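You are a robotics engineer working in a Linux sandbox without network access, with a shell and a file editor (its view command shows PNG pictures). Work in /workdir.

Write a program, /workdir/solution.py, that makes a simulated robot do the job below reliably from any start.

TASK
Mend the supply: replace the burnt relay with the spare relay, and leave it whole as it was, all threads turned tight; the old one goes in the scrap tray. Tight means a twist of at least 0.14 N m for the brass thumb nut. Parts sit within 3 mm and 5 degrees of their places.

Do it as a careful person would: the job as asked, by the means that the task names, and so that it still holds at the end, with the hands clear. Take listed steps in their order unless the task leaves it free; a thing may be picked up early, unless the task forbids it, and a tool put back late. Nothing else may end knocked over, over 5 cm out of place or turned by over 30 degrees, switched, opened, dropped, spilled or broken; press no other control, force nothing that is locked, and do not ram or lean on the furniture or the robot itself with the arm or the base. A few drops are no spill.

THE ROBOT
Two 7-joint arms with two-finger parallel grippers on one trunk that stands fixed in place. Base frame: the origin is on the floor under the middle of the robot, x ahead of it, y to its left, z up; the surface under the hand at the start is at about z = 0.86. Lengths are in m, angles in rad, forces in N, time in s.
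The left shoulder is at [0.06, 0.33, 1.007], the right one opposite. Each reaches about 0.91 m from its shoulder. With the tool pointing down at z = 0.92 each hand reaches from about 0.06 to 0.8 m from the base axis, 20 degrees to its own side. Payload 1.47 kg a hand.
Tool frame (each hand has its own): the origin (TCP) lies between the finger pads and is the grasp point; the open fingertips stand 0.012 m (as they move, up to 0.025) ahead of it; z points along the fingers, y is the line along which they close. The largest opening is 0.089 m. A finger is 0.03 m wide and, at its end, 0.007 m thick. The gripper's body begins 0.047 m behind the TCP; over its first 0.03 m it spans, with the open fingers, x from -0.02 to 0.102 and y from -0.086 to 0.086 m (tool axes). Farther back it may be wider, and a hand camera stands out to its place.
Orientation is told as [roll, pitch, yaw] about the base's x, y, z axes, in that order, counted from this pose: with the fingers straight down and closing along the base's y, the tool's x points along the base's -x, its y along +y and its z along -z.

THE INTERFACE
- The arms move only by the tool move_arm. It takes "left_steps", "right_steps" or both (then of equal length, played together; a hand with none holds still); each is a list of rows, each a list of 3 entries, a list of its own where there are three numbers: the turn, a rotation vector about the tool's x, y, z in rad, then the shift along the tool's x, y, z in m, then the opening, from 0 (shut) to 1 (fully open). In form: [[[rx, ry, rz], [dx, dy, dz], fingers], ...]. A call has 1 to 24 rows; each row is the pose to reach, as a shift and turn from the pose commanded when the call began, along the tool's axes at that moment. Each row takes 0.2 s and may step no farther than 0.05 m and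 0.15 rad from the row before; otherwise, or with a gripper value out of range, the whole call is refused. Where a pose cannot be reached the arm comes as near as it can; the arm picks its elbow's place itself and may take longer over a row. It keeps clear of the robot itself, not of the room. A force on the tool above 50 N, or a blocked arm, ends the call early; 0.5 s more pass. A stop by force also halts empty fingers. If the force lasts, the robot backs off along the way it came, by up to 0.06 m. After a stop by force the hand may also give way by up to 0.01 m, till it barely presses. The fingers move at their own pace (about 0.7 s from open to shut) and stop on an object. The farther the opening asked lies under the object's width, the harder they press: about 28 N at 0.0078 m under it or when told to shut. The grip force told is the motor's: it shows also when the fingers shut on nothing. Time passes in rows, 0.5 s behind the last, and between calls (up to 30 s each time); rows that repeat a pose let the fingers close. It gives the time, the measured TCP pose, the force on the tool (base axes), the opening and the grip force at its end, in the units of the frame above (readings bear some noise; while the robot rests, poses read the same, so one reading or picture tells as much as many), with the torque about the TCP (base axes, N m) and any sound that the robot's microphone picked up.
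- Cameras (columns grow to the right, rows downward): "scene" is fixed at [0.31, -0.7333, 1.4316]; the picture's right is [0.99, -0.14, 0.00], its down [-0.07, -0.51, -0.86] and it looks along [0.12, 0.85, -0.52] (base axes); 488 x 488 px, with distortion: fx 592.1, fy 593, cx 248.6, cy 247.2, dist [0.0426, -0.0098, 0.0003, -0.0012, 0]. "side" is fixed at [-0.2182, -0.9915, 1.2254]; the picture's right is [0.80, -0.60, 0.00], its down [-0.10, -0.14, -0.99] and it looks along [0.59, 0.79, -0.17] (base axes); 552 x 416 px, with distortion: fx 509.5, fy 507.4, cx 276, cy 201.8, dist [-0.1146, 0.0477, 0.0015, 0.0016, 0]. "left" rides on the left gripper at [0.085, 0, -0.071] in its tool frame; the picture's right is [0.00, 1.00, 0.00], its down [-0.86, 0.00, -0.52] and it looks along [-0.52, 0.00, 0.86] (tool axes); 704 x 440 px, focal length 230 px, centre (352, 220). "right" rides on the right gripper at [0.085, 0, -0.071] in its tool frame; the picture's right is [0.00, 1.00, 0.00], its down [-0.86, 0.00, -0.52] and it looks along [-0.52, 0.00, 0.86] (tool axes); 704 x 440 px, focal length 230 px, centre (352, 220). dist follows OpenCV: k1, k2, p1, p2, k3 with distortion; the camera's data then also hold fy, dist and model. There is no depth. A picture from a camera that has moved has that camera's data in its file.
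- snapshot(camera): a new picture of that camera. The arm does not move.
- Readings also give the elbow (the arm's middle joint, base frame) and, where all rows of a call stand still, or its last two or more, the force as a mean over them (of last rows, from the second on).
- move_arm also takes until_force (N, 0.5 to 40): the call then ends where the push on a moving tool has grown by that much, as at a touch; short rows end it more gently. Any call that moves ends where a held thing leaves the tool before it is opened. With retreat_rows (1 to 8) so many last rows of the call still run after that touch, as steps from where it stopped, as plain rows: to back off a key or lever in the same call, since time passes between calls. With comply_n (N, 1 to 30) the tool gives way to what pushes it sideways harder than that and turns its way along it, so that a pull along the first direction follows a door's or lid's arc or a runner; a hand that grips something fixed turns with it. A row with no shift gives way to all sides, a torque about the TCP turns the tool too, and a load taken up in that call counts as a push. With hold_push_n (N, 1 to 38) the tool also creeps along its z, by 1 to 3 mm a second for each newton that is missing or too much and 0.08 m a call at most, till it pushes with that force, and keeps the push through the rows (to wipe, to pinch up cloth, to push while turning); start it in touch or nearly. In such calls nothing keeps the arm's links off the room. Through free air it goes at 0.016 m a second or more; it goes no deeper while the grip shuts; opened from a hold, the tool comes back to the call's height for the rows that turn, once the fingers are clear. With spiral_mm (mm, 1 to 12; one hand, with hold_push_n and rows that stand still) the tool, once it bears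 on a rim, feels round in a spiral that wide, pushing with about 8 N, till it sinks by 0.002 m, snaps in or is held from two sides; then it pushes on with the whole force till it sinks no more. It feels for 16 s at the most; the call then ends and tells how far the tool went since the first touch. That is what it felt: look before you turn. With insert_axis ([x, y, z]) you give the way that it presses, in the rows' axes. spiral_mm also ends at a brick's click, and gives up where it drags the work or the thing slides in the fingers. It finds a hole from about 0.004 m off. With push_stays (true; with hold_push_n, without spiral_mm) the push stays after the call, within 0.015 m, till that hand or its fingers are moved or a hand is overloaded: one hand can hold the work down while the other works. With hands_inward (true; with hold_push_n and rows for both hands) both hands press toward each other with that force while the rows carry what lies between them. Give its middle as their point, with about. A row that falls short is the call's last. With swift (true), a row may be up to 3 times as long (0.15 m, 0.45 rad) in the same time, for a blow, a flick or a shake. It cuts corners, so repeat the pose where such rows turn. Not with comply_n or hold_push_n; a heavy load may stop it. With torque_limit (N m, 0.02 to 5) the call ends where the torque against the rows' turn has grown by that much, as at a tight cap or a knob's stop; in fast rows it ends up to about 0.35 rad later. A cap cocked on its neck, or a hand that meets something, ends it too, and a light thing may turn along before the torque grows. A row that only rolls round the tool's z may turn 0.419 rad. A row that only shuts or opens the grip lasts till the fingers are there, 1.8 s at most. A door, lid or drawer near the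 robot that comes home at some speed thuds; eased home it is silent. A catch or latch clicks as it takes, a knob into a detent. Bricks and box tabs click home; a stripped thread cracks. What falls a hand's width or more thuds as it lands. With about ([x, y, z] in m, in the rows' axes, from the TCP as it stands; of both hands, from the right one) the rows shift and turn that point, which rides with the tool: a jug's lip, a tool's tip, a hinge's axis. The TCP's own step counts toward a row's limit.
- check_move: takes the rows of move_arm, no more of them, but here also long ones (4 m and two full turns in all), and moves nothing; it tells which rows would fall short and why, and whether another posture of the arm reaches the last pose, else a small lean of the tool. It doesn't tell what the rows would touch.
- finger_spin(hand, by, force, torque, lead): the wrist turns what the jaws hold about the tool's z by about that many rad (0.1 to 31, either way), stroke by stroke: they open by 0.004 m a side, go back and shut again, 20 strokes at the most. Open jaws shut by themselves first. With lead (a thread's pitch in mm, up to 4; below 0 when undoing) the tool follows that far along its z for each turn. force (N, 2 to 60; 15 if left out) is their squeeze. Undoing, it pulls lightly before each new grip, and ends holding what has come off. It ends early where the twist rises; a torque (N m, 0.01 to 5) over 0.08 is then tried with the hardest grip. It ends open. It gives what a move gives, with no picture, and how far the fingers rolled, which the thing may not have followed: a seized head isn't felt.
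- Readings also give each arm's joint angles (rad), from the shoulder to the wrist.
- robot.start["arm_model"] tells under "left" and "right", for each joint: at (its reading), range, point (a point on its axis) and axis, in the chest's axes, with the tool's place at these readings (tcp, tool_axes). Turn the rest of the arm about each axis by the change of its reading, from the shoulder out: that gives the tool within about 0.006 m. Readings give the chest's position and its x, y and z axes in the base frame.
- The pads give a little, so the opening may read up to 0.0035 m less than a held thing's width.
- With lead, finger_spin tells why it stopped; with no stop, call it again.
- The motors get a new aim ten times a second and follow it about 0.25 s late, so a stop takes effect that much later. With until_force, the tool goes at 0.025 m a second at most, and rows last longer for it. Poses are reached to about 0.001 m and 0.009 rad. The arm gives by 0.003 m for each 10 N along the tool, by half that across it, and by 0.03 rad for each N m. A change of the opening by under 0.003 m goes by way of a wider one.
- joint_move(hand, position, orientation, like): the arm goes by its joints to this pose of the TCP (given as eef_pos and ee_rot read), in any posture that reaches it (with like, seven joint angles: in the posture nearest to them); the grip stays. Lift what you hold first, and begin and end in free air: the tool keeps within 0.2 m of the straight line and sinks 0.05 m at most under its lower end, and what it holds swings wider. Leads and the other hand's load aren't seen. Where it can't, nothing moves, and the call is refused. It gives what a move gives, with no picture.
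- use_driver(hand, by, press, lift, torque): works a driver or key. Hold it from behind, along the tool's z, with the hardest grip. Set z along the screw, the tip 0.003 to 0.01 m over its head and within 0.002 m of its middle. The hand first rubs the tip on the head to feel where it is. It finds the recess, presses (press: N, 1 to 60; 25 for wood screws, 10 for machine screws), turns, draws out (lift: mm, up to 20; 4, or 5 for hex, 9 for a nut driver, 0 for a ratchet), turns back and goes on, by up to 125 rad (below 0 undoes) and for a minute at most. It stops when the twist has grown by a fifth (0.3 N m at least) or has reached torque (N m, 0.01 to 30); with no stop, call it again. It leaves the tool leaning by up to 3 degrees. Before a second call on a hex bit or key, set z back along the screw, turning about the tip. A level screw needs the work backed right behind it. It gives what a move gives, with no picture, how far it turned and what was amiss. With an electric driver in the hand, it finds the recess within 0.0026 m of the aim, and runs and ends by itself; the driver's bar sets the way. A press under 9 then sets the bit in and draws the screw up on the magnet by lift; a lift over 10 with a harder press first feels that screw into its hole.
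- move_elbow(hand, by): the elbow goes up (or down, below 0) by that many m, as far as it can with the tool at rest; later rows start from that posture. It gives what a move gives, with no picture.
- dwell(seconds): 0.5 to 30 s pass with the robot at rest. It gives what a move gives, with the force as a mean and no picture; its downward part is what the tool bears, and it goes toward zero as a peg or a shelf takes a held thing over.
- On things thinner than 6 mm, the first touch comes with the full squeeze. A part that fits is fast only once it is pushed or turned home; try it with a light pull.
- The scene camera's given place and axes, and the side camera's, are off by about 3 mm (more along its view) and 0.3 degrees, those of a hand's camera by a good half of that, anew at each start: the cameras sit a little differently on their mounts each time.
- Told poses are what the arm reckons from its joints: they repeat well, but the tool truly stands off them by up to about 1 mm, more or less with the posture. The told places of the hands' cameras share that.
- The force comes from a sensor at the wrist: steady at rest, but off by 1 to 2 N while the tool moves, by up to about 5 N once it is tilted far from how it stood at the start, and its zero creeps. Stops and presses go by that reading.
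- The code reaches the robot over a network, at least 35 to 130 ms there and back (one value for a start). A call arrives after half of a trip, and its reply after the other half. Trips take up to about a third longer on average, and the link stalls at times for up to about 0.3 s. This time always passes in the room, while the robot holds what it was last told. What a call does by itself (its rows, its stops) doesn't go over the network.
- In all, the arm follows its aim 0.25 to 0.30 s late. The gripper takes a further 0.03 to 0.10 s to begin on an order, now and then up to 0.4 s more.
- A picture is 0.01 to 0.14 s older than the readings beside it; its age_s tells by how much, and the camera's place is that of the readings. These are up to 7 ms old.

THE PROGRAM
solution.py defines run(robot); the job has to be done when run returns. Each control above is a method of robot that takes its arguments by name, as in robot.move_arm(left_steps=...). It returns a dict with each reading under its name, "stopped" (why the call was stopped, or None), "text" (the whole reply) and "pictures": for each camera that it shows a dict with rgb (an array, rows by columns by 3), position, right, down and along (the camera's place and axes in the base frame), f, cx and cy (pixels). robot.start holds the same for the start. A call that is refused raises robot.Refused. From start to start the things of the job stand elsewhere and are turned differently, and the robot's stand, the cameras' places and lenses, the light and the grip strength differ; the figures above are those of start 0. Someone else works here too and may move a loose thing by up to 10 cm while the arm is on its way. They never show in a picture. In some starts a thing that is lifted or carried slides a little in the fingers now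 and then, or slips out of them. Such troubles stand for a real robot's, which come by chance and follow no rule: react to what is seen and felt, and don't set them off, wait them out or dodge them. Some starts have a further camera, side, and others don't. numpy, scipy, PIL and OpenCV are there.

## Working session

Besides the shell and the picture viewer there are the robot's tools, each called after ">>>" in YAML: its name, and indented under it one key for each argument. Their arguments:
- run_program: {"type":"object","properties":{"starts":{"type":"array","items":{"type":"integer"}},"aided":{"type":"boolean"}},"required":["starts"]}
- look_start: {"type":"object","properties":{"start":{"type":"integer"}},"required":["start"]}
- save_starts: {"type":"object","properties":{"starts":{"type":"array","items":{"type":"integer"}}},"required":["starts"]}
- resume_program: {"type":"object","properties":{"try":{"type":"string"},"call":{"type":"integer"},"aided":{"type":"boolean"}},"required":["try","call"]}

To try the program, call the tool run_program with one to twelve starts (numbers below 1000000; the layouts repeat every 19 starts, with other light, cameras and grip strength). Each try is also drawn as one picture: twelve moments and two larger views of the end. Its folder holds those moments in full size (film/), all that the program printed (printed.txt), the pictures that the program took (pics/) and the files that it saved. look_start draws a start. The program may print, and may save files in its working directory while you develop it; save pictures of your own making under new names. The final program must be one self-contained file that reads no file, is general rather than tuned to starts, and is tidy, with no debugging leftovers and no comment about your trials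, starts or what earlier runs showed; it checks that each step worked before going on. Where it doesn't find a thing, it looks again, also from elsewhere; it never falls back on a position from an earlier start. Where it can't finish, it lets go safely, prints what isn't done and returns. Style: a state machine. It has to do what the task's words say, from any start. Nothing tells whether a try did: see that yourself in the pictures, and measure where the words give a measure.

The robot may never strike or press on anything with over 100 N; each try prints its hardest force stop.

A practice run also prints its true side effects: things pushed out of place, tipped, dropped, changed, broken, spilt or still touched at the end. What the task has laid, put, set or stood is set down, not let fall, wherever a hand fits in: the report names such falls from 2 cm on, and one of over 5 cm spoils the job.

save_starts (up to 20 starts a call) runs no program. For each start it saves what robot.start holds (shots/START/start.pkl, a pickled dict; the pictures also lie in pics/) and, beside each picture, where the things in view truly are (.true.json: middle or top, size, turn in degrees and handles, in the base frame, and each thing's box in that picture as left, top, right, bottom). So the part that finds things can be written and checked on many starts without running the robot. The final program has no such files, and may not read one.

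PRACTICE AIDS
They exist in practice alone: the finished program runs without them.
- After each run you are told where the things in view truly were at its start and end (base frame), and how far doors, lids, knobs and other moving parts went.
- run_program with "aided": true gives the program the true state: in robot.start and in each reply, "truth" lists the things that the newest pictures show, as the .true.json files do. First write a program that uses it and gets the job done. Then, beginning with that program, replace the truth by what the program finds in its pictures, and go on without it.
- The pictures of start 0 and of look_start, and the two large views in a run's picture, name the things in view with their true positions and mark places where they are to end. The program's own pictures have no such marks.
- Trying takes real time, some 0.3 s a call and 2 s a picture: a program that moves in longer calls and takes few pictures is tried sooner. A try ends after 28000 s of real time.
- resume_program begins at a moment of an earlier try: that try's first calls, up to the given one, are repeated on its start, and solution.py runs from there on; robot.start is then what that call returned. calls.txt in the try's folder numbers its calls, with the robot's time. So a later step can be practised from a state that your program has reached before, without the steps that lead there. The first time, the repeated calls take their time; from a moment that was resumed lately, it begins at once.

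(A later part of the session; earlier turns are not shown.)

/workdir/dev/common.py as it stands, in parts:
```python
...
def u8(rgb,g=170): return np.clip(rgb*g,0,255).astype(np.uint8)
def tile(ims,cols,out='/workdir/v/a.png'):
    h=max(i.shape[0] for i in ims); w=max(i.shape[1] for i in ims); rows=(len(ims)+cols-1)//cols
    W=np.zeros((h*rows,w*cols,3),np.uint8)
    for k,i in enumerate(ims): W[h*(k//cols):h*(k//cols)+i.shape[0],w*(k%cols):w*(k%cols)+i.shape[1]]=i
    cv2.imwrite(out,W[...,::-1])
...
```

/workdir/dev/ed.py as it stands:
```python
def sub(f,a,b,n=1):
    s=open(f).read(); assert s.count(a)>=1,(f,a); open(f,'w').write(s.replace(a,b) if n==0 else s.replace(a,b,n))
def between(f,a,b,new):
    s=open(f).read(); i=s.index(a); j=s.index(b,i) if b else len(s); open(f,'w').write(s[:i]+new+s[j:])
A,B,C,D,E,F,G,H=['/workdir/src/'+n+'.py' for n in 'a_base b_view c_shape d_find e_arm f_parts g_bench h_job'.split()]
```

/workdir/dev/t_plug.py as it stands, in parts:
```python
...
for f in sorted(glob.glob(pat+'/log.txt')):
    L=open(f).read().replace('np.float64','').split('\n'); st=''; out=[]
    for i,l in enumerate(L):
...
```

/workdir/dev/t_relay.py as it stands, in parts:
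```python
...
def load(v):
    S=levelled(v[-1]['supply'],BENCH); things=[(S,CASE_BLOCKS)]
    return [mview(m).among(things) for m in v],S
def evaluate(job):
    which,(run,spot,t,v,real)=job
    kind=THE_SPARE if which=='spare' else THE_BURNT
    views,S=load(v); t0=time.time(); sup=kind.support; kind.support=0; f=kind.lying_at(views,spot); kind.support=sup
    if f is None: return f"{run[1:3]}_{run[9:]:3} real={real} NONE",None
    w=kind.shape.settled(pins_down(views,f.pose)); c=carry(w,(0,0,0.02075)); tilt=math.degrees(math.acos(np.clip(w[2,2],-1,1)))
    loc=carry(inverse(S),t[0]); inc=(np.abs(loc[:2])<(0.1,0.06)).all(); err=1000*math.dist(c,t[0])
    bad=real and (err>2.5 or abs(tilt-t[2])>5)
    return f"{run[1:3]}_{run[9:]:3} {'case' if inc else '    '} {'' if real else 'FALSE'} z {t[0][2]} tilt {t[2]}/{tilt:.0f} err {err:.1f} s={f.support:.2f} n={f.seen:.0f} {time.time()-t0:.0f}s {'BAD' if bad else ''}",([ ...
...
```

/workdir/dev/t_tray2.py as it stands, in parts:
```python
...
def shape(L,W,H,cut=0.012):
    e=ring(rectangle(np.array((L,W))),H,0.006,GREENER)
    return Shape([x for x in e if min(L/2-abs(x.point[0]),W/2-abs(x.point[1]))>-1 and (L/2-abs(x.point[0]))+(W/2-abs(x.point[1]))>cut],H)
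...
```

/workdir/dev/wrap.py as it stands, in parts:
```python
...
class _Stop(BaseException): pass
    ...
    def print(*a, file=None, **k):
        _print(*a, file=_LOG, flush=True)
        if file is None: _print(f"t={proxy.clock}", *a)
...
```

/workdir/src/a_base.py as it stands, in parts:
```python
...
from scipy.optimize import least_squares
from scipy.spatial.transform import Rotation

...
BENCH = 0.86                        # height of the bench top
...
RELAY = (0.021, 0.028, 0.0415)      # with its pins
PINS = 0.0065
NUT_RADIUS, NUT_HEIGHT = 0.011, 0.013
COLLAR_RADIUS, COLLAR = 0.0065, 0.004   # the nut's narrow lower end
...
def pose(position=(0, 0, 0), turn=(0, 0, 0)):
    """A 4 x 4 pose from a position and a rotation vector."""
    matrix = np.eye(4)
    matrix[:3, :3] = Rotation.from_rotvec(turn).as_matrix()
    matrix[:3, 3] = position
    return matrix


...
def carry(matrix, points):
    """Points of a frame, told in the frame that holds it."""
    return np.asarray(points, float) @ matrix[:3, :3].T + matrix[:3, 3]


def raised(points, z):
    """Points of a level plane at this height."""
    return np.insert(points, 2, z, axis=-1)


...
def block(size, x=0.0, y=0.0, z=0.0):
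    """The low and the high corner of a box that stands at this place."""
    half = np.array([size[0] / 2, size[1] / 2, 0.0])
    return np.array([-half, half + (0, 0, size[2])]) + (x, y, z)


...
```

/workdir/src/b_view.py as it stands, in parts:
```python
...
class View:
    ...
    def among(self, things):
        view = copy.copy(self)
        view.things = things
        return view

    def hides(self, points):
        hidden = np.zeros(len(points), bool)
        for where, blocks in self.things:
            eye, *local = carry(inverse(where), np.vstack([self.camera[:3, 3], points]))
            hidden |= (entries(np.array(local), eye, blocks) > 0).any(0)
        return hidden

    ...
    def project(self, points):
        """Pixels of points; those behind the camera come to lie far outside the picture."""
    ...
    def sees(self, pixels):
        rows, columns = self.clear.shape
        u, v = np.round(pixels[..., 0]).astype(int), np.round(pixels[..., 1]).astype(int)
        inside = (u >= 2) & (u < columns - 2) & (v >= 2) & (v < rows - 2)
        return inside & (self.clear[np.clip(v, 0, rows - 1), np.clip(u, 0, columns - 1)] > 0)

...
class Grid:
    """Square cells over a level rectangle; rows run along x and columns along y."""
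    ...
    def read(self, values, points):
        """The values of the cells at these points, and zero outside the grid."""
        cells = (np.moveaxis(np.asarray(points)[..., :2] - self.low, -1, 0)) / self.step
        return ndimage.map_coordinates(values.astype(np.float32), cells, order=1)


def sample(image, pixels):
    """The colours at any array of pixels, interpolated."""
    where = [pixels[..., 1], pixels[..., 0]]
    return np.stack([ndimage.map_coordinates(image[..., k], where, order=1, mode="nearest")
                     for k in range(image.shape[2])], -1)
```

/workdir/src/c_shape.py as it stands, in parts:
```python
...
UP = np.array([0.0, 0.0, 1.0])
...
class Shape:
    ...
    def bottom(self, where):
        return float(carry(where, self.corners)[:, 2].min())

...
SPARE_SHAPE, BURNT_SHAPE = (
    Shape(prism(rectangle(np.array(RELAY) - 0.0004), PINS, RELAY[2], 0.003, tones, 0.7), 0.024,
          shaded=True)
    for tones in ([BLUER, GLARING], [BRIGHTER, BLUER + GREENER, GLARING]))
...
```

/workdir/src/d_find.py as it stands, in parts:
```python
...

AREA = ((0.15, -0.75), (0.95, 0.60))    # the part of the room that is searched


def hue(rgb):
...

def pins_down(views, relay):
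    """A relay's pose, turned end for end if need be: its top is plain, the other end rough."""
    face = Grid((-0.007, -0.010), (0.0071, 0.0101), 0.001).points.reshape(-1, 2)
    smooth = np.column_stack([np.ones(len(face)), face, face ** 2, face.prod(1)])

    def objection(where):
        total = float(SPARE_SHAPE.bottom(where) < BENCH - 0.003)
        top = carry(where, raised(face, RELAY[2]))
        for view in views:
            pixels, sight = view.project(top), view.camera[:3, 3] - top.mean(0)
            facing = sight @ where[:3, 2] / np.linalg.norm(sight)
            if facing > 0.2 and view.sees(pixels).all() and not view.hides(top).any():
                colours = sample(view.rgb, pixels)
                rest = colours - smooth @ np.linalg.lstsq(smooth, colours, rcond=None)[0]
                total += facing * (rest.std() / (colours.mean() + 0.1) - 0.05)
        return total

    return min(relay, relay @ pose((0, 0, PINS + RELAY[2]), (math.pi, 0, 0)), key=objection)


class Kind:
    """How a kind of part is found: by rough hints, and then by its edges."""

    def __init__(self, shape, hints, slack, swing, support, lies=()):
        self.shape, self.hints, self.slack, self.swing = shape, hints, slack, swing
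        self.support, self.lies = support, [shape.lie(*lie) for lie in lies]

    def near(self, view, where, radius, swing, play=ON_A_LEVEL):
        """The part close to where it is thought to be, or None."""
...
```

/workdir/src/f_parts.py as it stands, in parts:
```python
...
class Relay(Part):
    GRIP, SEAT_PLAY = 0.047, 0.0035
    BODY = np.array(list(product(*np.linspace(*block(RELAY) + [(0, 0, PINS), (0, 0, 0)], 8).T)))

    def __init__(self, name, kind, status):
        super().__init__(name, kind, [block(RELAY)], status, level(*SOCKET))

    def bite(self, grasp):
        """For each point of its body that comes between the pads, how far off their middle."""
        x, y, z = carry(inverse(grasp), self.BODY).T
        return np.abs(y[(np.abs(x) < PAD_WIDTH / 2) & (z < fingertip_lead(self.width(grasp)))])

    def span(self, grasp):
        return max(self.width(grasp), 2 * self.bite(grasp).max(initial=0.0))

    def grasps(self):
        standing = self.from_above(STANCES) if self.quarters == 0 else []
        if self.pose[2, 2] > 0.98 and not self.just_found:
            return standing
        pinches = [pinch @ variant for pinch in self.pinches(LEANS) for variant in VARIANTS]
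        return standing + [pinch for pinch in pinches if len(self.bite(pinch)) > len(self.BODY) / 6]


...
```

```bash
cd /workdir; mkdir -p /tmp/fits; sed -i "s|^    w=kind.shape.settled(pins_down|    pickle.dump((which,run,t,v,f.pose,real),open(f'/tmp/fits/{which}_{run}_{v[-1][\"call\"]}.pkl','wb'))\n    w=kind.shape.settled(pins_down|" dev/t_relay.py; export OMP_NUM_THREADS=1 OPENBLAS_NUM_THREADS=1; time ALL=1 python3 dev/t_relay.py burnt '' '.'; (python3 dev/t_relay.py spare '' '33_start17|37_start79|40_start|43_start9[01256]' > /tmp/sp1.txt;  ALL=1 python3 dev/t_relay.py spare '' '27_start20|33_start(19|24)|43_start9[03]' > /tmp/sp2.txt) > /dev/null 2>&1 &
```

```text
33_17        z 0.881 tilt 0/180 err 5.4 s=0.82 n=293 51s BAD
33_18        z 0.878 tilt 90/90 err 1.1 s=0.79 n=265 28s 
33_19        z 0.885 tilt 0/180 err 6.1 s=0.74 n=283 53s BAD
33_23       FALSE z 0.87 tilt 90/87 err 66.4 s=0.37 n=280 5s 
33_23        z 0.87 tilt 90/90 err 1.0 s=0.79 n=302 14s 
33_24        z 0.874 tilt 90/90 err 1.4 s=0.80 n=302 34s 
33_30  case  z 0.901 tilt 0/180 err 5.9 s=0.84 n=246 64s BAD
33_31        z 0.881 tilt 180/180 err 1.0 s=0.85 n=302 28s 
33_33       FALSE z 0.885 tilt 0/90 err 40.0 s=0.42 n=302 8s 
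33_33        z 0.885 tilt 0/180 err 6.4 s=0.79 n=302 51s BAD
33_33        z 0.885 tilt 0/180 err 6.2 s=0.81 n=302 53s BAD
43_92  case  z 0.892 tilt 9/171 err 6.9 s=0.80 n=279 71s BAD
43_93  case  z 0.88 tilt 90/90 err 8.0 s=0.86 n=233 46s BAD
43_95  case  z 0.892 tilt 12/168 err 6.0 s=0.86 n=281 62s BAD
43_96  case  z 0.892 tilt 28/153 err 6.6 s=0.73 n=256 66s BAD
43_97  case  z 0.891 tilt 180/180 err 1.1 s=0.80 n=247 61s 
real	6m9.959s
user	11m32.825s
sys	0m0.749s
```

```bash
cd /workdir; sleep 420; cat > /tmp/q.py <<'E'
exec(open('/workdir/dev/t_relay.py').read())
ims=[]
def best(f):
    which,run,t,v,P,real=pickle.load(open(f,'rb'))
    P=min((P,P@pose((0,0,PINS+RELAY[2]),(math.pi,0,0))),key=lambda w:math.dist(carry(w,(0,0,0.02075)),t[0]))
    return load(v)[0],P
views,P=best(sorted(glob.glob('/tmp/fits/spare_043_start91*'))[0]); s=np.sign(P[2,0])
g=Grid((-0.004,-0.015),(0.012,0.015),0.0001).points
for v in views:
    pts=np.stack([np.full(g.shape[:2],s*0.0065),g[...,1],g[...,0]],-1); ims.append(u8(np.maximum(sample(v.rgb,v.project(carry(P,pts))),0)**0.7))
views,P=best(sorted(glob.glob('/tmp/fits/spare_040_start89*'))[0]); s=np.sign(P[2,1])
for v in views:
    pts=np.stack([g[...,1],np.full(g.shape[:2],s*0.011),g[...,0]],-1); ims.append(u8(np.maximum(sample(v.rgb,v.project(carry(P,pts))),0)**0.7))
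views,P=best(sorted(glob.glob('/tmp/fits/spare_037_start79*'))[0])
g=Grid((-0.012,-0.015),(0.012,0.015),0.0001).points
for v in views:
    ims.append(u8(np.maximum(sample(v.rgb,v.project(carry(P,raised(g,0.0)))),0)**0.7))
for im in ims:
    for k in range(0,300,50): im[:6,k]=(255,0,0)
tile(ims,4)
E
python3 /tmp/q.py
```

```text
(no output)
```

View /workdir/v/a.png

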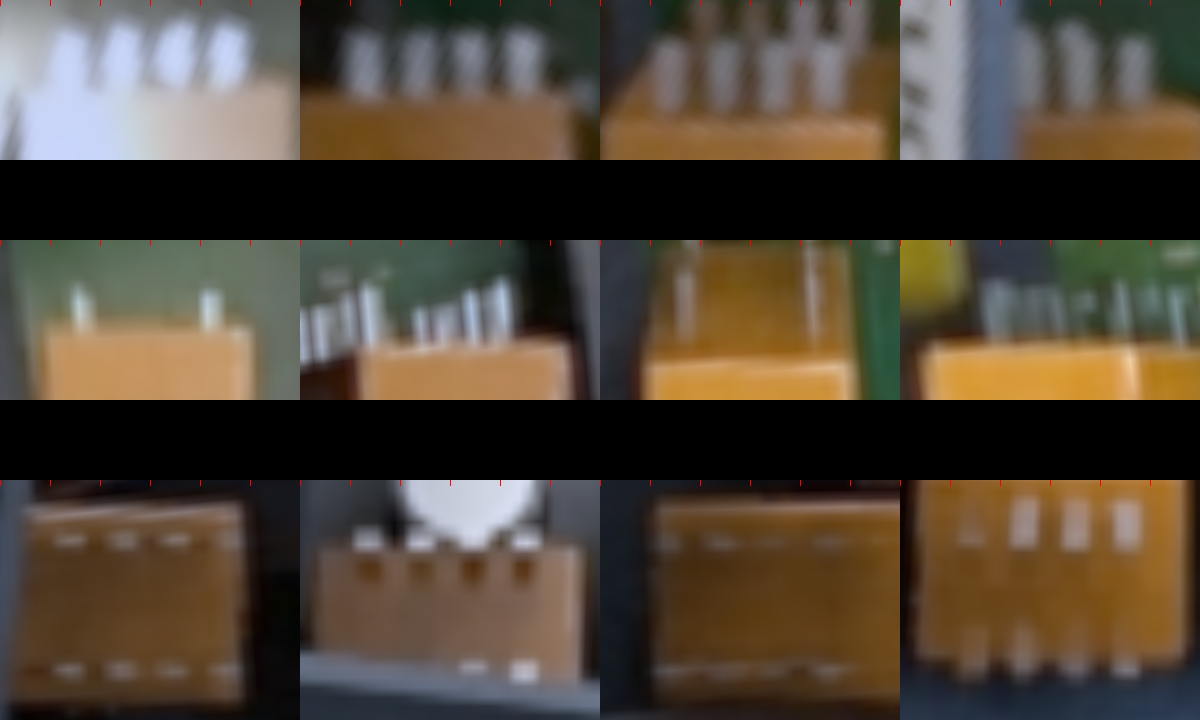

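```bash
cd /workdir; cat > /tmp/q.py <<'E'
exec(open('/workdir/dev/t_relay.py').read())
def stripes(views,where):
    along=np.linspace(-2,2,32,endpoint=False)+1/16
    out=[]
    for x in (-0.0065,0.0065):
        row=np.array([(x,0.0052*y,0.003) for y in along]); pts=carry(where,row)
        for view in views:
            view=view.among(view.things+[(where,[block((*RELAY[:2],RELAY[2]-PINS),z=PINS)])])
            px=view.project(pts)
            if view.sees(px).all() and not view.hides(pts).any() and math.dist(px[0],px[-1])>11:
                c=sample(view.rgb,px); w=np.exp(2j*math.pi*along)*np.hanning(34)[1:-1]
                g=c[:,2]; out.append(abs((g-g.mean())@w)/16/(c.mean()+0.1))
    return np.round(out,3)
for f in sorted(glob.glob('/tmp/fits/*')):
    which,run,t,v,P,real=pickle.load(open(f,'rb'))
    if not real: continue
    a,b=sorted((P,P@pose((0,0,PINS+RELAY[2]),(math.pi,0,0))),key=lambda w:math.dist(carry(w,(0,0,0.02075)),t[0]))
    views=load(v)[0]; A,B=stripes(views,a),stripes(views,b)
    print(f[10:-4].replace('_start',' '),t[2],f"{(A-0.02).sum():.2f} {(B-0.02).sum():.2f}",A,B)
E
sleep 200; python3 /tmp/q.py
```

```text
burnt_033 17_268 0 0.00 -0.10 [] [0.002 0.004 0.009 0.005 0.003 0.003 0.017 0.018]
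burnt_033 18_243 90 0.00 0.00 [] []
burnt_033 19_221 0 0.00 -0.01 [] [0.011 0.024 0.02  0.007 0.01  0.007 0.012 0.062]
burnt_033 23_257 90 0.66 -0.10 [0.101 0.012 0.172 0.123 0.109 0.26 ] [0.001 0.01  0.001 0.009 0.001 0.002]
burnt_033 24_230 90 0.75 -0.08 [0.148 0.087 0.154 0.157 0.112 0.209] [0.005 0.004 0.003 0.013 0.002 0.009]
burnt_033 30_279 0 0.00 -0.04 [] [0.001 0.002 0.013 0.069 0.001 0.016 0.017 0.005]
burnt_033 31_263 180 0.79 0.00 [0.058 0.086 0.109 0.237 0.073 0.107 0.13  0.147] []
burnt_033 33_282 0 0.00 -0.04 [] [0.002 0.004 0.015 0.01  0.014 0.058 0.005 0.007]
burnt_033 33_322 0 0.00 -0.07 [] [0.002 0.005 0.015 0.002 0.01  0.046 0.005 0.004]
burnt_043 92_211 9 0.00 -0.11 [] [0.015 0.002 0.004 0.005 0.001 0.004 0.013 0.002]
burnt_043 93_208 90 0.94 -0.03 [0.137 0.285 0.123 0.212 0.282] [0.021 0.002 0.014 0.021 0.008]
burnt_043 95_189 12 0.00 -0.07 [] [0.002 0.002 0.041 0.03  0.001 0.006 0.007 0.003]
burnt_043 96_217 28 0.00 0.01 [] [0.013 0.05  0.025 0.033 0.007 0.004]
burnt_043 97_220 180 0.80 0.00 [0.265 0.026 0.128 0.009 0.25  0.018 0.214 0.047] []
spare_027 20_277 0 0.00 -0.15 [] [0.002 0.002 0.001 0.001 0.003 0.001 0.002 0.002]
spare_027 20_310 90 0.00 0.00 [] []
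spare_027 20_343 90 0.00 0.00 [] []
spare_027 20_379 0 0.00 -0.13 [] [0.002 0.003 0.004 0.008 0.003 0.004 0.005 0.004]
spare_033 17_334 90 0.00 0.00 [] []
spare_033 19_284 86 0.00 -0.02 [] [0.001]
spare_033 19_322 90 0.00 0.00 [] []
spare_033 19_353 90 0.00 0.00 [] []
spare_033 19_390 90 0.00 0.00 [] []
spare_033 19_421 0 0.00 -0.15 [] [0.    0.001 0.002 0.    0.002 0.    0.003 0.001]
spare_033 19_471 3 0.00 -0.12 [] [0.001 0.029 0.001 0.002 0.002 0.    0.003 0.004]
spare_033 24_255 90 0.68 -0.11 [0.212 0.048 0.181 0.262 0.028 0.068] [0.001 0.002 0.002 0.001 0.003 0.001]
spare_033 24_292 90 0.00 0.00 [] []
spare_033 24_330 90 0.00 0.00 [] []
spare_037 79_275 180 0.40 0.00 [0.021 0.045 0.208 0.148 0.023 0.08 ] []
spare_040 67_239 0 0.00 -0.14 [] [0.001 0.003 0.002 0.002 0.001 0.002 0.007 0.001]
spare_040 89_222 90 0.00 0.00 [] []
spare_043 90_250 180 0.77 0.00 [0.212 0.04  0.141 0.036 0.279 0.019 0.197 0.002] []
spare_043 91_236 90 0.62 0.00 [0.206 0.104 0.208 0.179] [0.008 0.021 0.003 0.044 0.025]
spare_043 91_269 90 0.62 0.08 [0.193 0.143 0.19  0.17 ] [0.018 0.007 0.027 0.03  0.098]
spare_043 91_304 90 0.55 -0.03 [0.241 0.24  0.125] [0.005 0.012 0.015 0.027 0.015]
spare_043 91_348 90 0.08 -0.03 [0.028 0.095] [0.01  0.03  0.007 0.018 0.004]
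spare_043 92_284 90 0.72 -0.06 [0.131 0.141 0.158 0.197 0.197] [0.005 0.005 0.005 0.011 0.012]
spare_043 92_315 90 0.61 -0.06 [0.145 0.128 0.221 0.197] [0.008 0.015 0.009 0.007 0.001]
spare_043 92_350 89 -0.02 -0.01 [0.004] [0.011 0.017]
spare_043 95_258 90 0.92 -0.04 [0.1   0.269 0.24  0.217 0.197] [0.012 0.007 0.003]
spare_043 96_288 90 0.00 -0.01 [] [0.007]
spare_043 96_323 90 0.00 0.06 [] [0.041 0.034 0.013 0.037 0.02  0.032]
spare_043 96_386 90 0.00 0.00 [] []
```

```bash
cd /workdir; cat > /tmp/q.py <<'E'
exec(open('/workdir/dev/t_relay.py').read())
def ridges(views,where):
    out=[]
    s=np.linspace(-1,1,40)
    lines=[(np.array([(x,0.0104*k,0.003) for k in s]),np.exp(4j*math.pi*s)*np.hanning(42)[1:-1]) for x in (-0.0065,0.0065)]
    lines+=[(np.array([(x+0.0039*k,y,0.003) for k in s]),np.exp(1.5j*math.pi*s)*np.hanning(42)[1:-1]) for x in (-0.0065,0.0065) for y in (-0.0078,0.0078)]
    for i,(row,w) in enumerate(lines):
        pts=carry(where,row)
        for view in views:
            view=view.among(view.things+[(where,[block((*RELAY[:2],RELAY[2]-PINS),z=PINS)])])
            px=view.project(pts)
            if view.sees(px).all() and not view.hides(pts).any() and math.dist(px[0],px[-1])/math.dist(row[0],row[-1])>530:
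                c=sample(view.rgb,px); g=c[:,2]; g=g-np.polyval(np.polyfit(s,g,1),s); out.append((i>1,abs(g@w)/20/(c.mean()+0.1)))
    return np.array(out).reshape(-1,2)
face = Grid((-0.007, -0.010), (0.0071, 0.0101), 0.001).points.reshape(-1, 2)
smooth = np.column_stack([np.ones(len(face)), face, face ** 2, face.prod(1)])
def objection(views,where):
        total = float(SPARE_SHAPE.bottom(where) < BENCH - 0.003)
        top = carry(where, raised(face, RELAY[2]))
        for view in views:
            pixels, sight = view.project(top), view.camera[:3, 3] - top.mean(0)
            facing = sight @ where[:3, 2] / np.linalg.norm(sight)
            if facing > 0.2 and view.sees(pixels).all() and not view.hides(top).any():
                colours = sample(view.rgb, pixels)
                rest = colours - smooth @ np.linalg.lstsq(smooth, colours, rcond=None)[0]
                total += facing * (rest.std() / (colours.mean() + 0.1) - 0.05)
        return total
for f in sorted(glob.glob('/tmp/fits/*')):
    which,run,t,v,P,real=pickle.load(open(f,'rb'))
    if not real: continue
    a,b=sorted((P,P@pose((0,0,PINS+RELAY[2]),(math.pi,0,0))),key=lambda w:math.dist(carry(w,(0,0,0.02075)),t[0]))
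    views=load(v)[0]; A,B=ridges(views,a),ridges(views,b)
    sc=lambda A,k:(A[A[:,0]==k,1]-0.03).sum()
    print(f"{f[10:-4].replace('_start',' '):18s}{t[2]:4d} rough {objection(views,b)-objection(views,a):5.2f} rows {sc(A,0)-sc(B,0):5.2f} cross {sc(A,1)-sc(B,1):5.2f}")
E
python3 /tmp/q.py
```

```text
burnt_033 17_268     0 rough -0.10 rows  0.18 cross -0.27
burnt_033 18_243    90 rough  0.06 rows -0.01 cross  1.76
burnt_033 19_221     0 rough -0.22 rows  0.09 cross -0.34
burnt_033 23_257    90 rough  0.08 rows  0.76 cross  0.00
burnt_033 24_230    90 rough  0.09 rows  0.84 cross  0.08
burnt_033 30_279     0 rough -0.15 rows  0.12 cross -0.41
burnt_033 31_263   180 rough  1.50 rows  0.70 cross  2.09
burnt_033 33_282     0 rough -0.18 rows  0.12 cross -0.14
burnt_033 33_322     0 rough -0.16 rows  0.15 cross -0.32
burnt_043 92_211     9 rough -0.06 rows  0.20 cross -0.46
burnt_043 93_208    90 rough -0.02 rows  0.97 cross  0.27
burnt_043 95_189    12 rough -0.11 rows  0.15 cross -0.56
burnt_043 96_217    28 rough -0.23 rows  0.05 cross -0.46
burnt_043 97_220   180 rough  0.38 rows  0.71 cross  2.17
spare_027 20_277     0 rough  0.14 rows  0.23 cross -0.02
spare_027 20_310    90 rough  0.08 rows  0.00 cross  1.11
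spare_027 20_343    90 rough  0.16 rows  0.00 cross  1.14
spare_027 20_379     0 rough  0.13 rows  0.21 cross  0.12
spare_033 17_334    90 rough  0.09 rows  0.00 cross  0.83
spare_033 19_284    86 rough  0.10 rows  0.03 cross  1.22
spare_033 19_322    90 rough  0.07 rows  0.00 cross  0.59
spare_033 19_353    90 rough  0.14 rows  0.00 cross  1.06
spare_033 19_390    90 rough  0.07 rows  0.00 cross  0.64
spare_033 19_421     0 rough  0.15 rows  0.23 cross -0.05
spare_033 19_471     3 rough  0.14 rows  0.20 cross -0.18
spare_033 24_255    90 rough  0.17 rows  0.79 cross  0.00
spare_033 24_292    90 rough  0.01 rows  0.00 cross  0.45
spare_033 24_330    90 rough  0.06 rows  0.00 cross  0.84
spare_037 79_275   180 rough  0.15 rows  0.35 cross  1.21
spare_040 67_239     0 rough  0.15 rows  0.22 cross -0.07
spare_040 89_222    90 rough  0.02 rows  0.00 cross  1.96
spare_043 90_250   180 rough  0.23 rows  0.68 cross  1.60
spare_043 91_236    90 rough  0.06 rows  0.63 cross  0.13
spare_043 91_269    90 rough  0.05 rows  0.55 cross  0.15
spare_043 91_304    90 rough -0.00 rows  0.60 cross  0.07
spare_043 91_348    90 rough -0.01 rows  0.15 cross  0.02
spare_043 92_284    90 rough  0.03 rows  0.78 cross -0.03
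spare_043 92_315    90 rough -0.01 rows  0.68 cross  0.00
spare_043 92_350    89 rough -0.00 rows -0.01 cross  0.05
spare_043 95_258    90 rough  0.12 rows  0.95 cross  0.06
spare_043 96_288    90 rough  0.00 rows  0.02 cross  0.38
spare_043 96_323    90 rough -0.33 rows  0.01 cross -0.33
spare_043 96_386    90 rough  0.05 rows  0.00 cross  0.93
```

```bash
cd /workdir; cat > /tmp/e8.py <<'E'
exec(open('/workdir/dev/ed.py').read())
between(D,'def pins_down','class Kind','''def pins_down(views, relay):
    """A relay's pose, turned end for end if that puts its pins where stripes are seen."""
    steps = np.linspace(-0.5, 0.5, 40)
    if abs(relay[2, 1]) < 0.7:      # lines along the two rows of pins
        stripes = 4
        lines = [[(x, stripes * PIN_PITCH * step) for step in steps] for x in PIN_ROWS]
    else:                           # the pins of a row hide one another: lines across its ends
        stripes = 1.5
        lines = [[(x + stripes * PIN_PITCH * step, end * PIN_PITCH) for step in steps]
                 for x in PIN_ROWS for end in (-1.5, 1.5)]
    wave = np.exp(2j * math.pi * stripes * steps) * np.hanning(len(steps)) * 2 / len(steps)

    def evidence(where):
        total = -float(SPARE_SHAPE.bottom(where) < BENCH - 0.003)
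        for view, line in product(views, carry(where, raised(lines, PINS / 2))):
            pixels = view.project(line)
            hidden = view.among(view.things + [(where, [RELAY_BODY])]).hides(line)
            sharp = math.dist(pixels[0], pixels[-1]) > 2.75 * stripes
            if sharp and view.sees(pixels).all() and not hidden.any():
                colours = sample(view.rgb, pixels)
                total += abs(detrend(colours[:, 2]) @ wave) / (colours.mean() + 0.1) - 0.03
        return total

    return max(relay, relay @ pose((0, 0, PINS + RELAY[2]), (math.pi, 0, 0)), key=evidence)


''')
sub(A,"from scipy.spatial","from scipy.signal import detrend\nfrom scipy.spatial")
sub(A,"PINS = 0.0065\n","PINS = 0.0065                       # their length\nPIN_ROWS, PIN_PITCH = (-0.0065, 0.0065), 0.0052\n")
sub(D,'''AREA = ((0.15, -0.75), (0.95, 0.60))    # the part of the room that is searched
''','''AREA = ((0.15, -0.75), (0.95, 0.60))    # the part of the room that is searched
RELAY_BODY = block(np.subtract(RELAY, PINS * UP), z=PINS)
''')
sub(F,"np.linspace(*block(RELAY) + [(0, 0, PINS), (0, 0, 0)], 8)","np.linspace(*RELAY_BODY, 8)")
E
python3 /tmp/e8.py; cat > /tmp/q.py <<'E'
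exec(open('/workdir/dev/t_relay.py').read())
n=0
for f in sorted(glob.glob('/tmp/fits/*')):
    which,run,t,v,P,real=pickle.load(open(f,'rb'))
    if not real: continue
    w=pins_down(load(v)[0],P); e=1000*math.dist(carry(w,(0,0,0.02075)),t[0]); n+=1
    if e>2.5: print(f,t,e)
print(n)
E
python3 /tmp/q.py; cat /tmp/sp2.txt; sed -n '/TURN_UP.*call/,$p' runs/043_start95/log.txt | grep -v "SNAP\|joint r\|stopped in" | sed 's/np.float64//g' | cut -c1-210 | sed -n '1,200p' | grep -n "" | sed -n '1,60p'
```

```text
/tmp/fits/spare_043_start96_323.pkl [[0.541, 0.057, 0.884], -87.0, 90] 3.6930509340783995
44
27_20  case  z 0.891 tilt 0/0 err 1.3 s=0.92 n=292 56s 
27_20        z 0.874 tilt 90/90 err 1.6 s=0.88 n=265 26s 
27_20        z 0.874 tilt 90/90 err 0.4 s=0.83 n=302 27s 
27_20        z 0.881 tilt 0/0 err 1.1 s=0.84 n=302 44s 
33_19        z 0.875 tilt 86/85 err 0.6 s=0.83 n=302 24s 
33_19        z 0.874 tilt 90/90 err 0.5 s=0.82 n=302 16s 
33_19        z 0.874 tilt 90/90 err 0.5 s=0.79 n=302 25s 
33_19        z 0.874 tilt 90/90 err 0.4 s=0.80 n=302 24s 
33_19        z 0.881 tilt 0/0 err 0.5 s=0.87 n=302 45s 
33_19  case  z 0.895 tilt 3/0 err 1.3 s=0.97 n=274 56s 
33_24        z 0.87 tilt 90/90 err 0.6 s=0.89 n=302 13s 
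33_24        z 0.874 tilt 90/90 err 1.0 s=0.81 n=302 17s 
33_24        z 0.874 tilt 90/90 err 1.0 s=0.86 n=302 14s 
33_24        z 0.881 tilt 0/0 err 1.3 s=0.87 n=302 37s 
43_90  case  z 0.891 tilt 180/180 err 1.3 s=0.89 n=226 61s 
1:=== TURN_UP spare relay t=542.2 call 298
2:  302 t=577.6 move_ l {'n': 1, 'rz': 0.0, 'd': [0.0, 0.0, 0.0], 'o': 35.0} p=[0.3999, 0.3398, 1.2704] r=[0.0, -0.002, -0.715] F=[0.3, -0.3, -0.1] M=[0.04, 0.02, 0.01] w=0.0347 g=0.0 el=0.326
3:  303 t=579.7 joint l {} p=[0.4243, 0.2361, 1.2155] r=[-0.003, 0.0, -1.017] F=[0.2, -0.2, 0.2] M=[0.05, 0.0, 0.01] w=0.0347 g=0.0 el=0.3309
4:  304 t=580.8 joint l {} p=[0.4487, 0.1334, 1.1597] r=[-0.002, 0.005, -1.264] F=[0.0, -0.1, 0.1] M=[0.01, -0.02, 0.02] w=0.0347 g=0.1 el=0.315
5:  305 t=582.0 joint l {} p=[0.4733, 0.0295, 1.1043] r=[-0.002, 0.005, -1.447] F=[0.6, -0.2, -0.3] M=[0.03, 0.06, 0.03] w=0.0347 g=0.0 el=0.2768
6:  306 t=583.2 joint l {} p=[0.4975, -0.0742, 1.0506] r=[-0.002, 0.004, -1.587] F=[0.3, -0.5, -0.1] M=[0.06, 0.0, 0.01] w=0.0347 g=0.1 el=0.2129
7:  309 t=587.0 joint l {} p=[0.498, -0.0739, 1.0106] r=[-0.002, 0.002, -3.089] F=[0.1, -0.3, 0.2] M=[0.04, -0.01, 0.02] w=0.0347 g=0.1 el=0.2169
8:  312 t=591.7 joint l {} p=[0.4984, -0.0745, 1.0489] r=[0.0, 0.0, 1.592] F=[0.2, -0.1, 0.1] M=[0.03, 0.01, 0.02] w=0.0347 g=0.1 el=0.214
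9:  315 t=595.5 joint l {} p=[0.4981, -0.0747, 1.0095] r=[0.004, 0.0, 0.096] F=[0.4, -0.4, 0.1] M=[0.06, 0.02, 0.02] w=0.0347 g=0.1 el=0.22
10:    search supply -> [0.4301 -0.1154 0.8600 yaw 53.51 tilt 0.00]
11:TURN_UP: the supply was not where the left camera looked for it.
12:=== PLUG_SPARE spare relay t=596.6 call 317
13:    grasp spare relay left [0.0167 -0.0000 0.0240 yaw 180.00 tilt 90.00] clear 12.2
14:  318 t=607.7 move_ l {'n': 1, 'rz': 0.0, 'd': [0.0, 0.0, 0.0], 'o': 35.0} p=[0.4981, -0.0747, 1.0097] r=[0.004, 0.0, 0.098] F=[0.2, -0.2, 0.2] M=[0.03, 0.01, 0.03] w=0.0347 g=0.0 el=0.22
15:  319 t=608.9 joint l {} p=[0.4307, -0.1152, 1.0493] r=[0.003, 0.002, -0.033] F=[-0.1, -0.4, 0.1] M=[0.06, -0.02, 0.01] w=0.0347 g=0.0 el=0.212
16:  322 t=612.6 joint l {} p=[0.4295, -0.115, 1.0103] r=[0.0, 0.0, 1.464] F=[0.5, -0.1, 0.2] M=[0.03, 0.04, 0.02] w=0.0347 g=0.1 el=0.2129
17:  325 t=616.5 joint l {} p=[0.4305, -0.1153, 1.0498] r=[0.0, 0.002, 3.063] F=[0.5, -0.1, 0.1] M=[0.02, 0.03, 0.02] w=0.0347 g=0.1 el=0.212
18:  328 t=620.3 joint l {} p=[0.4306, -0.1156, 1.0097] r=[0.0, 0.0, -1.717] F=[0.4, 0.0, 0.3] M=[0.0, 0.03, 0.03] w=0.0347 g=0.1 el=0.2122
19:    mount left [-0.27 -0.26  2.35] [-0.5  1.4  0.4]
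20:  331 t=625.9 move_ l {'n': 1, 'rz': 0.0, 'd': [0.0, 0.0, 0.0], 'o': (42.0)} p=[0.4308, -0.1155, 1.0096] r=[-0.002, 0.0, -1.719] F=[0.5, 0.0, 0.4] M=[0.0, 0.05, 0.02] w=0.0417 g=0.2 el=0.2128
21:  332 t=629.4 joint l {} p=[0.307, -0.0906, 0.9846] r=[-0.004, -0.002, 2.073] F=[0.4, 0.1, 0.0] M=[0.0, 0.03, 0.02] w=0.0417 g=0.0 el=0.2729
22:    near THE_SPARE from [0.3185 -0.1120 0.8703 yaw -61.18 tilt 90.00] -> [0.3202 -0.1123 0.8703 yaw -60.01 tilt 90.00] s=0.99 n=56 d=0.22
23:  335 t=633.5 move_ l {'until_force': 6.0, 'n': 10, 'rz': -0.021, 'd': [1.4, -0.3, 47.5], 'o': (42.0)} p=[0.308, -0.0915, 0.9369] r=[0.005, 0.004, 2.091] F=[0.4, -0.3, 0.1] M=[0.05, 0.03, 0.03] w=0.0417 g=0.1 e
24:    near THE_SPARE from [0.3202 -0.1123 0.8703 yaw -60.01 tilt 90.00] -> [0.3194 -0.1117 0.8703 yaw -60.28 tilt 90.00] s=0.94 n=56 d=0.21
25:  338 t=637.6 move_ l {'until_force': 6.0, 'n': 10, 'rz': 0.001, 'd': [-1.1, -0.1, 45.3], 'o': (42.0)} p=[0.3069, -0.091, 0.8914] r=[-0.003, 0.002, 2.091] F=[0.6, -0.3, 0.3] M=[0.06, 0.06, 0.03] w=0.0417 g=0.0 
26:  339 t=638.6 move_ l {'n': 1, 'rz': 0.001, 'd': [0.2, -0.6, 0.4], 'o': (42.0)} p=[0.3083, -0.0907, 0.8916] r=[0.002, -0.002, 2.093] F=[0.7, 0.1, 0.1] M=[0.0, 0.06, 0.02] w=0.0417 g=0.0 el=0.2509
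27:  340 t=639.5 move_ l {'n': 1, 'rz': 0.003, 'd': [-0.3, 0.7, 2.6], 'o': (42.0)} p=[0.307, -0.0913, 0.8893] r=[0.0, -0.002, 2.091] F=[0.3, -0.1, 0.2] M=[0.03, 0.03, 0.02] w=0.0417 g=0.0 el=0.2499
28:  341 t=640.4 move_ l {'n': 1, 'rz': 0.001, 'd': [-0.2, -0.7, 2.3], 'o': (42.0)} p=[0.3078, -0.0903, 0.8868] r=[0.0, -0.002, 2.091] F=[0.3, -0.2, 0.4] M=[0.03, 0.01, 0.03] w=0.0417 g=0.0 el=0.2499
29:  342 t=642.3 move_ l {'n': 1, 'rz': 0.0, 'd': [0.0, 0.0, 0.0], 'o': 0.0} p=[0.3077, -0.0902, 0.8867] r=[0.0, -0.002, 2.091] F=[0.4, -0.2, 0.4] M=[0.04, 0.01, 0.02] w=0.028 g=28.0 el=0.2499
30:  343 t=645.0 move_ l {'until_force': 9.0, 'n': 10, 'rz': 0.0, 'd': [-0.0, 0.0, -18.0], 'o': 0.0} p=[0.3079, -0.0903, 0.9044] r=[0.0, -0.002, 2.091] F=[0.4, 0.1, -0.2] M=[-0.01, 0.02, 0.02] w=0.028 g=28.0 el=0.
31:    free_place spare relay -> [0.5717 0.0877 0.8703 yaw -25.34 tilt 90.00]
32:  344 t=648.1 move_ l {'n': 3, 'rz': 0.0, 'd': [-0.2, 0.0, -80.6], 'o': 0.0} p=[0.3073, -0.0907, 0.9856] r=[0.002, -0.002, 2.091] F=[0.5, -0.2, -0.2] M=[0.04, 0.04, 0.03] w=0.028 g=27.6 el=0.2731
33:  345 t=649.2 move_ l {'n': 2, 'rz': -0.041, 'd': [5.4, -21.2, 0.5], 'o': 0.0} p=[0.3291, -0.0843, 0.9851] r=[0.0, 0.007, 2.128] F=[0.3, -0.2, 0.0] M=[0.04, 0.0, 0.02] w=0.028 g=27.6 el=0.2721
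34:  346 t=651.5 move_ l {'n': 7, 'rz': -0.165, 'd': [-30.5, -76.7, -0.2], 'o': 0.0} p=[0.3777, -0.018, 0.9852] r=[-0.002, -0.005, 2.295] F=[0.3, -0.2, 0.0] M=[0.04, 0.01, 0.02] w=0.028 g=28.0 el=0.292
35:  347 t=652.4 joint l {} p=[0.3776, -0.018, 0.9849] r=[-0.002, -0.005, 2.294] F=[0.2, -0.2, -0.1] M=[0.04, 0.0, 0.02] w=0.028 g=27.5 el=0.292
36:  348 t=654.4 move_ l {'n': 7, 'rz': -0.175, 'd': [-17.2, -81.2, 0.1], 'o': 0.0} p=[0.4278, 0.049, 0.9845] r=[0.002, 0.0, 2.468] F=[0.3, -0.4, 0.1] M=[0.07, 0.01, 0.02] w=0.028 g=28.3 el=0.304
37:  349 t=655.4 joint l {} p=[0.4277, 0.0486, 0.9844] r=[0.002, 0.0, 2.466] F=[0.3, -0.3, 0.1] M=[0.04, 0.01, 0.03] w=0.028 g=28.4 el=0.304
38:  350 t=658.2 move_ l {'n': 11, 'rz': -0.235, 'd': [64.1, -114.9, -0.8], 'o': 0.0} p=[0.5494, 0.0988, 0.9858] r=[-0.002, -0.002, 2.7] F=[0.1, -0.4, 0.2] M=[0.06, -0.02, 0.03] w=0.028 g=28.4 el=0.275
39:  351 t=659.2 joint l {} p=[0.5495, 0.0977, 0.9844] r=[-0.003, -0.002, 2.7] F=[0.5, -0.2, -0.3] M=[0.03, 0.04, 0.03] w=0.028 g=27.7 el=0.279
40:  352 t=663.4 move_ l {'until_force': 5.0, 'n': 18, 'rz': -0.001, 'd': [0.1, -0.2, 89.7], 'o': 0.0} p=[0.5496, 0.0985, 0.895] r=[-0.002, -0.002, 2.7] F=[0.5, -0.3, 0.2] M=[0.04, 0.03, 0.03] w=0.028 g=28.0 el=0.
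41:  353 t=665.8 move_ l {'until_force': 3.0, 'n': 14, 'rz': -0.0, 'd': [0.0, 0.0, 20.0], 'o': 0.0} p=[0.5494, 0.0983, 0.8866] r=[-0.002, -0.002, 2.7] F=[0.4, -0.1, 0.6] M=[0.01, 0.02, 0.03] w=0.028 g=28.2 el=0.27
42:  354 t=666.9 move_ l {'n': 1, 'rz': 0.0, 'd': [0.0, 0.0, 0.0], 'o': 42.0} p=[0.5493, 0.0983, 0.8866] r=[-0.002, -0.004, 2.7] F=[0.3, -0.1, 0.4] M=[0.02, 0.02, 0.03] w=0.042 g=0.1 el=0.27
43:  355 t=668.3 move_ l {'n': 4, 'rz': 0.0, 'd': [-0.4, -0.0, -98.4], 'o': 42.0} p=[0.5491, 0.0984, 0.9846] r=[-0.002, -0.002, 2.7] F=[0.3, -0.2, 0.1] M=[0.03, 0.01, 0.03] w=0.042 g=0.0 el=0.28
44:=== RECOVER spare relay t=668.3 call 355
45:  357 t=672.2 joint l {} p=[0.572, 0.088, 1.0998] r=[0.0, 0.002, -0.982] F=[0.6, -0.3, 0.4] M=[0.05, 0.05, 0.02] w=0.042 g=0.0 el=0.2649
46:  360 t=674.6 move_ l {'n': 1, 'rz': 0.0, 'd': [0.0, 0.0, 0.0], 'o': 35.0} p=[0.572, 0.088, 1.0998] r=[0.0, 0.002, -0.984] F=[0.5, 0.0, 0.7] M=[0.0, 0.03, 0.02] w=0.0347 g=0.1 el=0.2652
47:  361 t=676.1 joint l {} p=[0.5447, 0.1165, 1.0045] r=[-0.003, 0.002, -1.283] F=[0.6, -0.3, 0.3] M=[0.05, 0.06, 0.02] w=0.0347 g=0.0 el=0.2881
48:  364 t=679.9 joint l {} p=[0.569, 0.1041, 1.0049] r=[-0.002, -0.003, -2.787] F=[0.5, -0.2, 0.4] M=[0.03, 0.04, 0.03] w=0.0347 g=0.1 el=0.2791
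49:  367 t=683.7 joint l {} p=[0.5566, 0.0783, 1.0047] r=[-0.002, -0.004, 1.899] F=[0.5, -0.3, 0.5] M=[0.05, 0.05, 0.03] w=0.0347 g=0.0 el=0.2739
50:  370 t=687.6 joint l {} p=[0.5316, 0.0896, 1.0049] r=[-0.003, -0.003, 0.4] F=[0.5, -0.2, 0.2] M=[0.04, 0.03, 0.03] w=0.0347 g=0.0 el=0.284
51:    lying_at s=0.88 n=224
52:    examine spare relay [0.55  0.097 0.872] -> [0.5722 0.0877 0.8703 yaw -25.07 tilt 90.00]
53:    locate spare relay -> [0.5722 0.0877 0.8703 yaw -25.07 tilt 90.00] centre [0.5504 0.0979 0.8703] axis [-0.91  0.42 -0.  ]
54:  ->LOOS tilt 90/90 z0.87 err 2
55:=== TURN_UP spare relay t=688.7 call 372
56:  373 t=720.0 move_ l {'n': 1, 'rz': 0.0, 'd': [0.0, 0.0, 0.0], 'o': (42.0)} p=[0.5318, 0.0896, 1.0048] r=[-0.001, -0.004, 0.401] F=[0.4, -0.1, 0.5] M=[0.02, 0.03, 0.02] w=0.042 g=0.0 el=0.284
57:  374 t=723.4 joint l {} p=[0.5364, 0.1045, 0.9847] r=[0.007, 1.099, 2.71] F=[-0.4, 0.2, -0.2] M=[0.02, -0.11, 0.04] w=0.042 g=0.1 el=0.309
58:  375 t=727.8 move_ l {'until_force': 6.0, 'n': 19, 'rz': 0.003, 'd': [-82.8, -0.2, 42.4], 'o': (42.0)} p=[0.5367, 0.1044, 0.9017] r=[-0.012, 1.098, 2.693] F=[-0.5, 0.5, 1.2] M=[0.08, 0.02, 0.01] w=0.042 g=0.0 
59:  376 t=729.2 move_ l {'n': 3, 'rz': 0.0, 'd': [74.2, 0.0, -37.9], 'o': (42.0)} p=[0.536, 0.1044, 0.985] r=[-0.01, 1.101, 2.693] F=[-0.4, 0.2, 0.0] M=[0.03, -0.09, 0.04] w=0.042 g=0.1 el=0.3081
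60:TURN_UP: something bars the way to the spare relay.
```

```bash
cd /workdir; python3 - <<'E'
import cv2,glob
fs=sorted(glob.glob('runs/043_start95/film/*')); print(fs)
a=cv2.imread('runs/043_start95/film.png'); print(a.shape)
ims=[cv2.imread(f) for f in ['runs/043_start95/pics/000_scene.png','runs/043_start95/pics/000_left.png','runs/043_start95/map.png']]
import numpy as np
ims=[cv2.resize(i,(int(i.shape[1]*488/i.shape[0]),488)) for i in ims]
cv2.imwrite('v/a.png',np.hstack(ims))
E
sed -n 206,262p src/d_find.py | grep -n "class BenchMap" ; grep -n "class BenchMap" -A48 src/d_find.py
```

```text
['runs/043_start95/film/00_0s.png', 'runs/043_start95/film/01_41s.png', 'runs/043_start95/film/02_81s.png', 'runs/043_start95/film/03_122s.png', 'runs/043_start95/film/04_173s.png', 'runs/043_start95/film/05_248s.png', 'runs/043_start95/film/06_363s.png', 'runs/043_start95/film/07_512s.png', 'runs/043_start95/film/08_720s.png', 'runs/043_start95/film/09_790s.png', 'runs/043_start95/film/10_901s.png', 'runs/043_start95/film/11_972s.png']
(1000, 1280, 3)
20:class BenchMap:
225:class BenchMap:
226-    """Where the bench is bare, from all the pictures that it has been given."""
227-
228-    def __init__(self):
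229-        self.grid = Grid(*AREA, 0.004)
230-        self.votes = np.zeros(self.grid.shape)
231-
232-    def add(self, view, supply, leftmost):
233-        """Count the smooth stretch of bench colour that lies round the supply."""
234-        rgb, valid = view.from_above(self.grid, BENCH)
235-        rgb = cv2.GaussianBlur(rgb, (0, 0), 0.7)
236-        red, yellow = hue(rgb)
237-        brightness = np.log(rgb.mean(2) + 0.05)
238-        slope = sum(np.hypot(*np.gradient(layer)) for layer in (brightness, yellow))
239-        plain = (valid & (np.abs(red) < 0.13) & (np.abs(yellow) < 0.2) & (slope < 0.05)
240-                 & (rgb.mean(2) > 0.35) & (self.grid.points[..., 1] < leftmost))
241-        labels, _ = ndimage.label(ndimage.binary_opening(plain, iterations=2))
242-        gaps = gap_to(supply, CASE, self.grid.points)
243-        front = carry(supply, corners(*block(CASE)))[:, 0].min()    # the floor shows only before it
244-        beside = (gaps > 0.02) & (gaps < 0.1) & (self.grid.points[..., 0] > front)
245-        counts = np.bincount(labels[beside], minlength=labels.max() + 1)
246-        bench = (counts > 150) & (np.bincount(labels.ravel()) > 600)
247-        bench[0] = False
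248-        self.votes += bench[labels]
249-
250-    def strike(self, place):
251-        """Give up a place that turned out not to be bare."""
252-        self.votes[gap_to(place, (0.03, 0.03), self.grid.points) == 0] = -np.inf
253-
254-    def room(self):
255-        """For each cell, how far it is to the nearest one that is not known to be bare."""
256-        bare = self.votes >= 2
257-        widths = bare.sum(1)
258-        front_edge = np.flatnonzero(widths[:widths.argmax()] < 0.3 * widths.max()).max(initial=0)
259-        bare[:front_edge + 1] = False
260-        return ndimage.distance_transform_edt(np.pad(bare, 1))[1:-1, 1:-1] * self.grid.step
261-
262-
263-def gap_to(where, size, points):
264-    """The level distance of points from a part's footprint."""
265-    yaw = yaw_of(where)
266-    axes = np.array([(math.cos(yaw), -math.sin(yaw)), (math.sin(yaw), math.cos(yaw))])
267-    local = (np.asarray(points)[..., :2] - where[:2, 3]) @ axes
268-    return np.linalg.norm(np.maximum(np.abs(local) - np.array(size[:2]) / 2, 0), axis=-1)
269-
```

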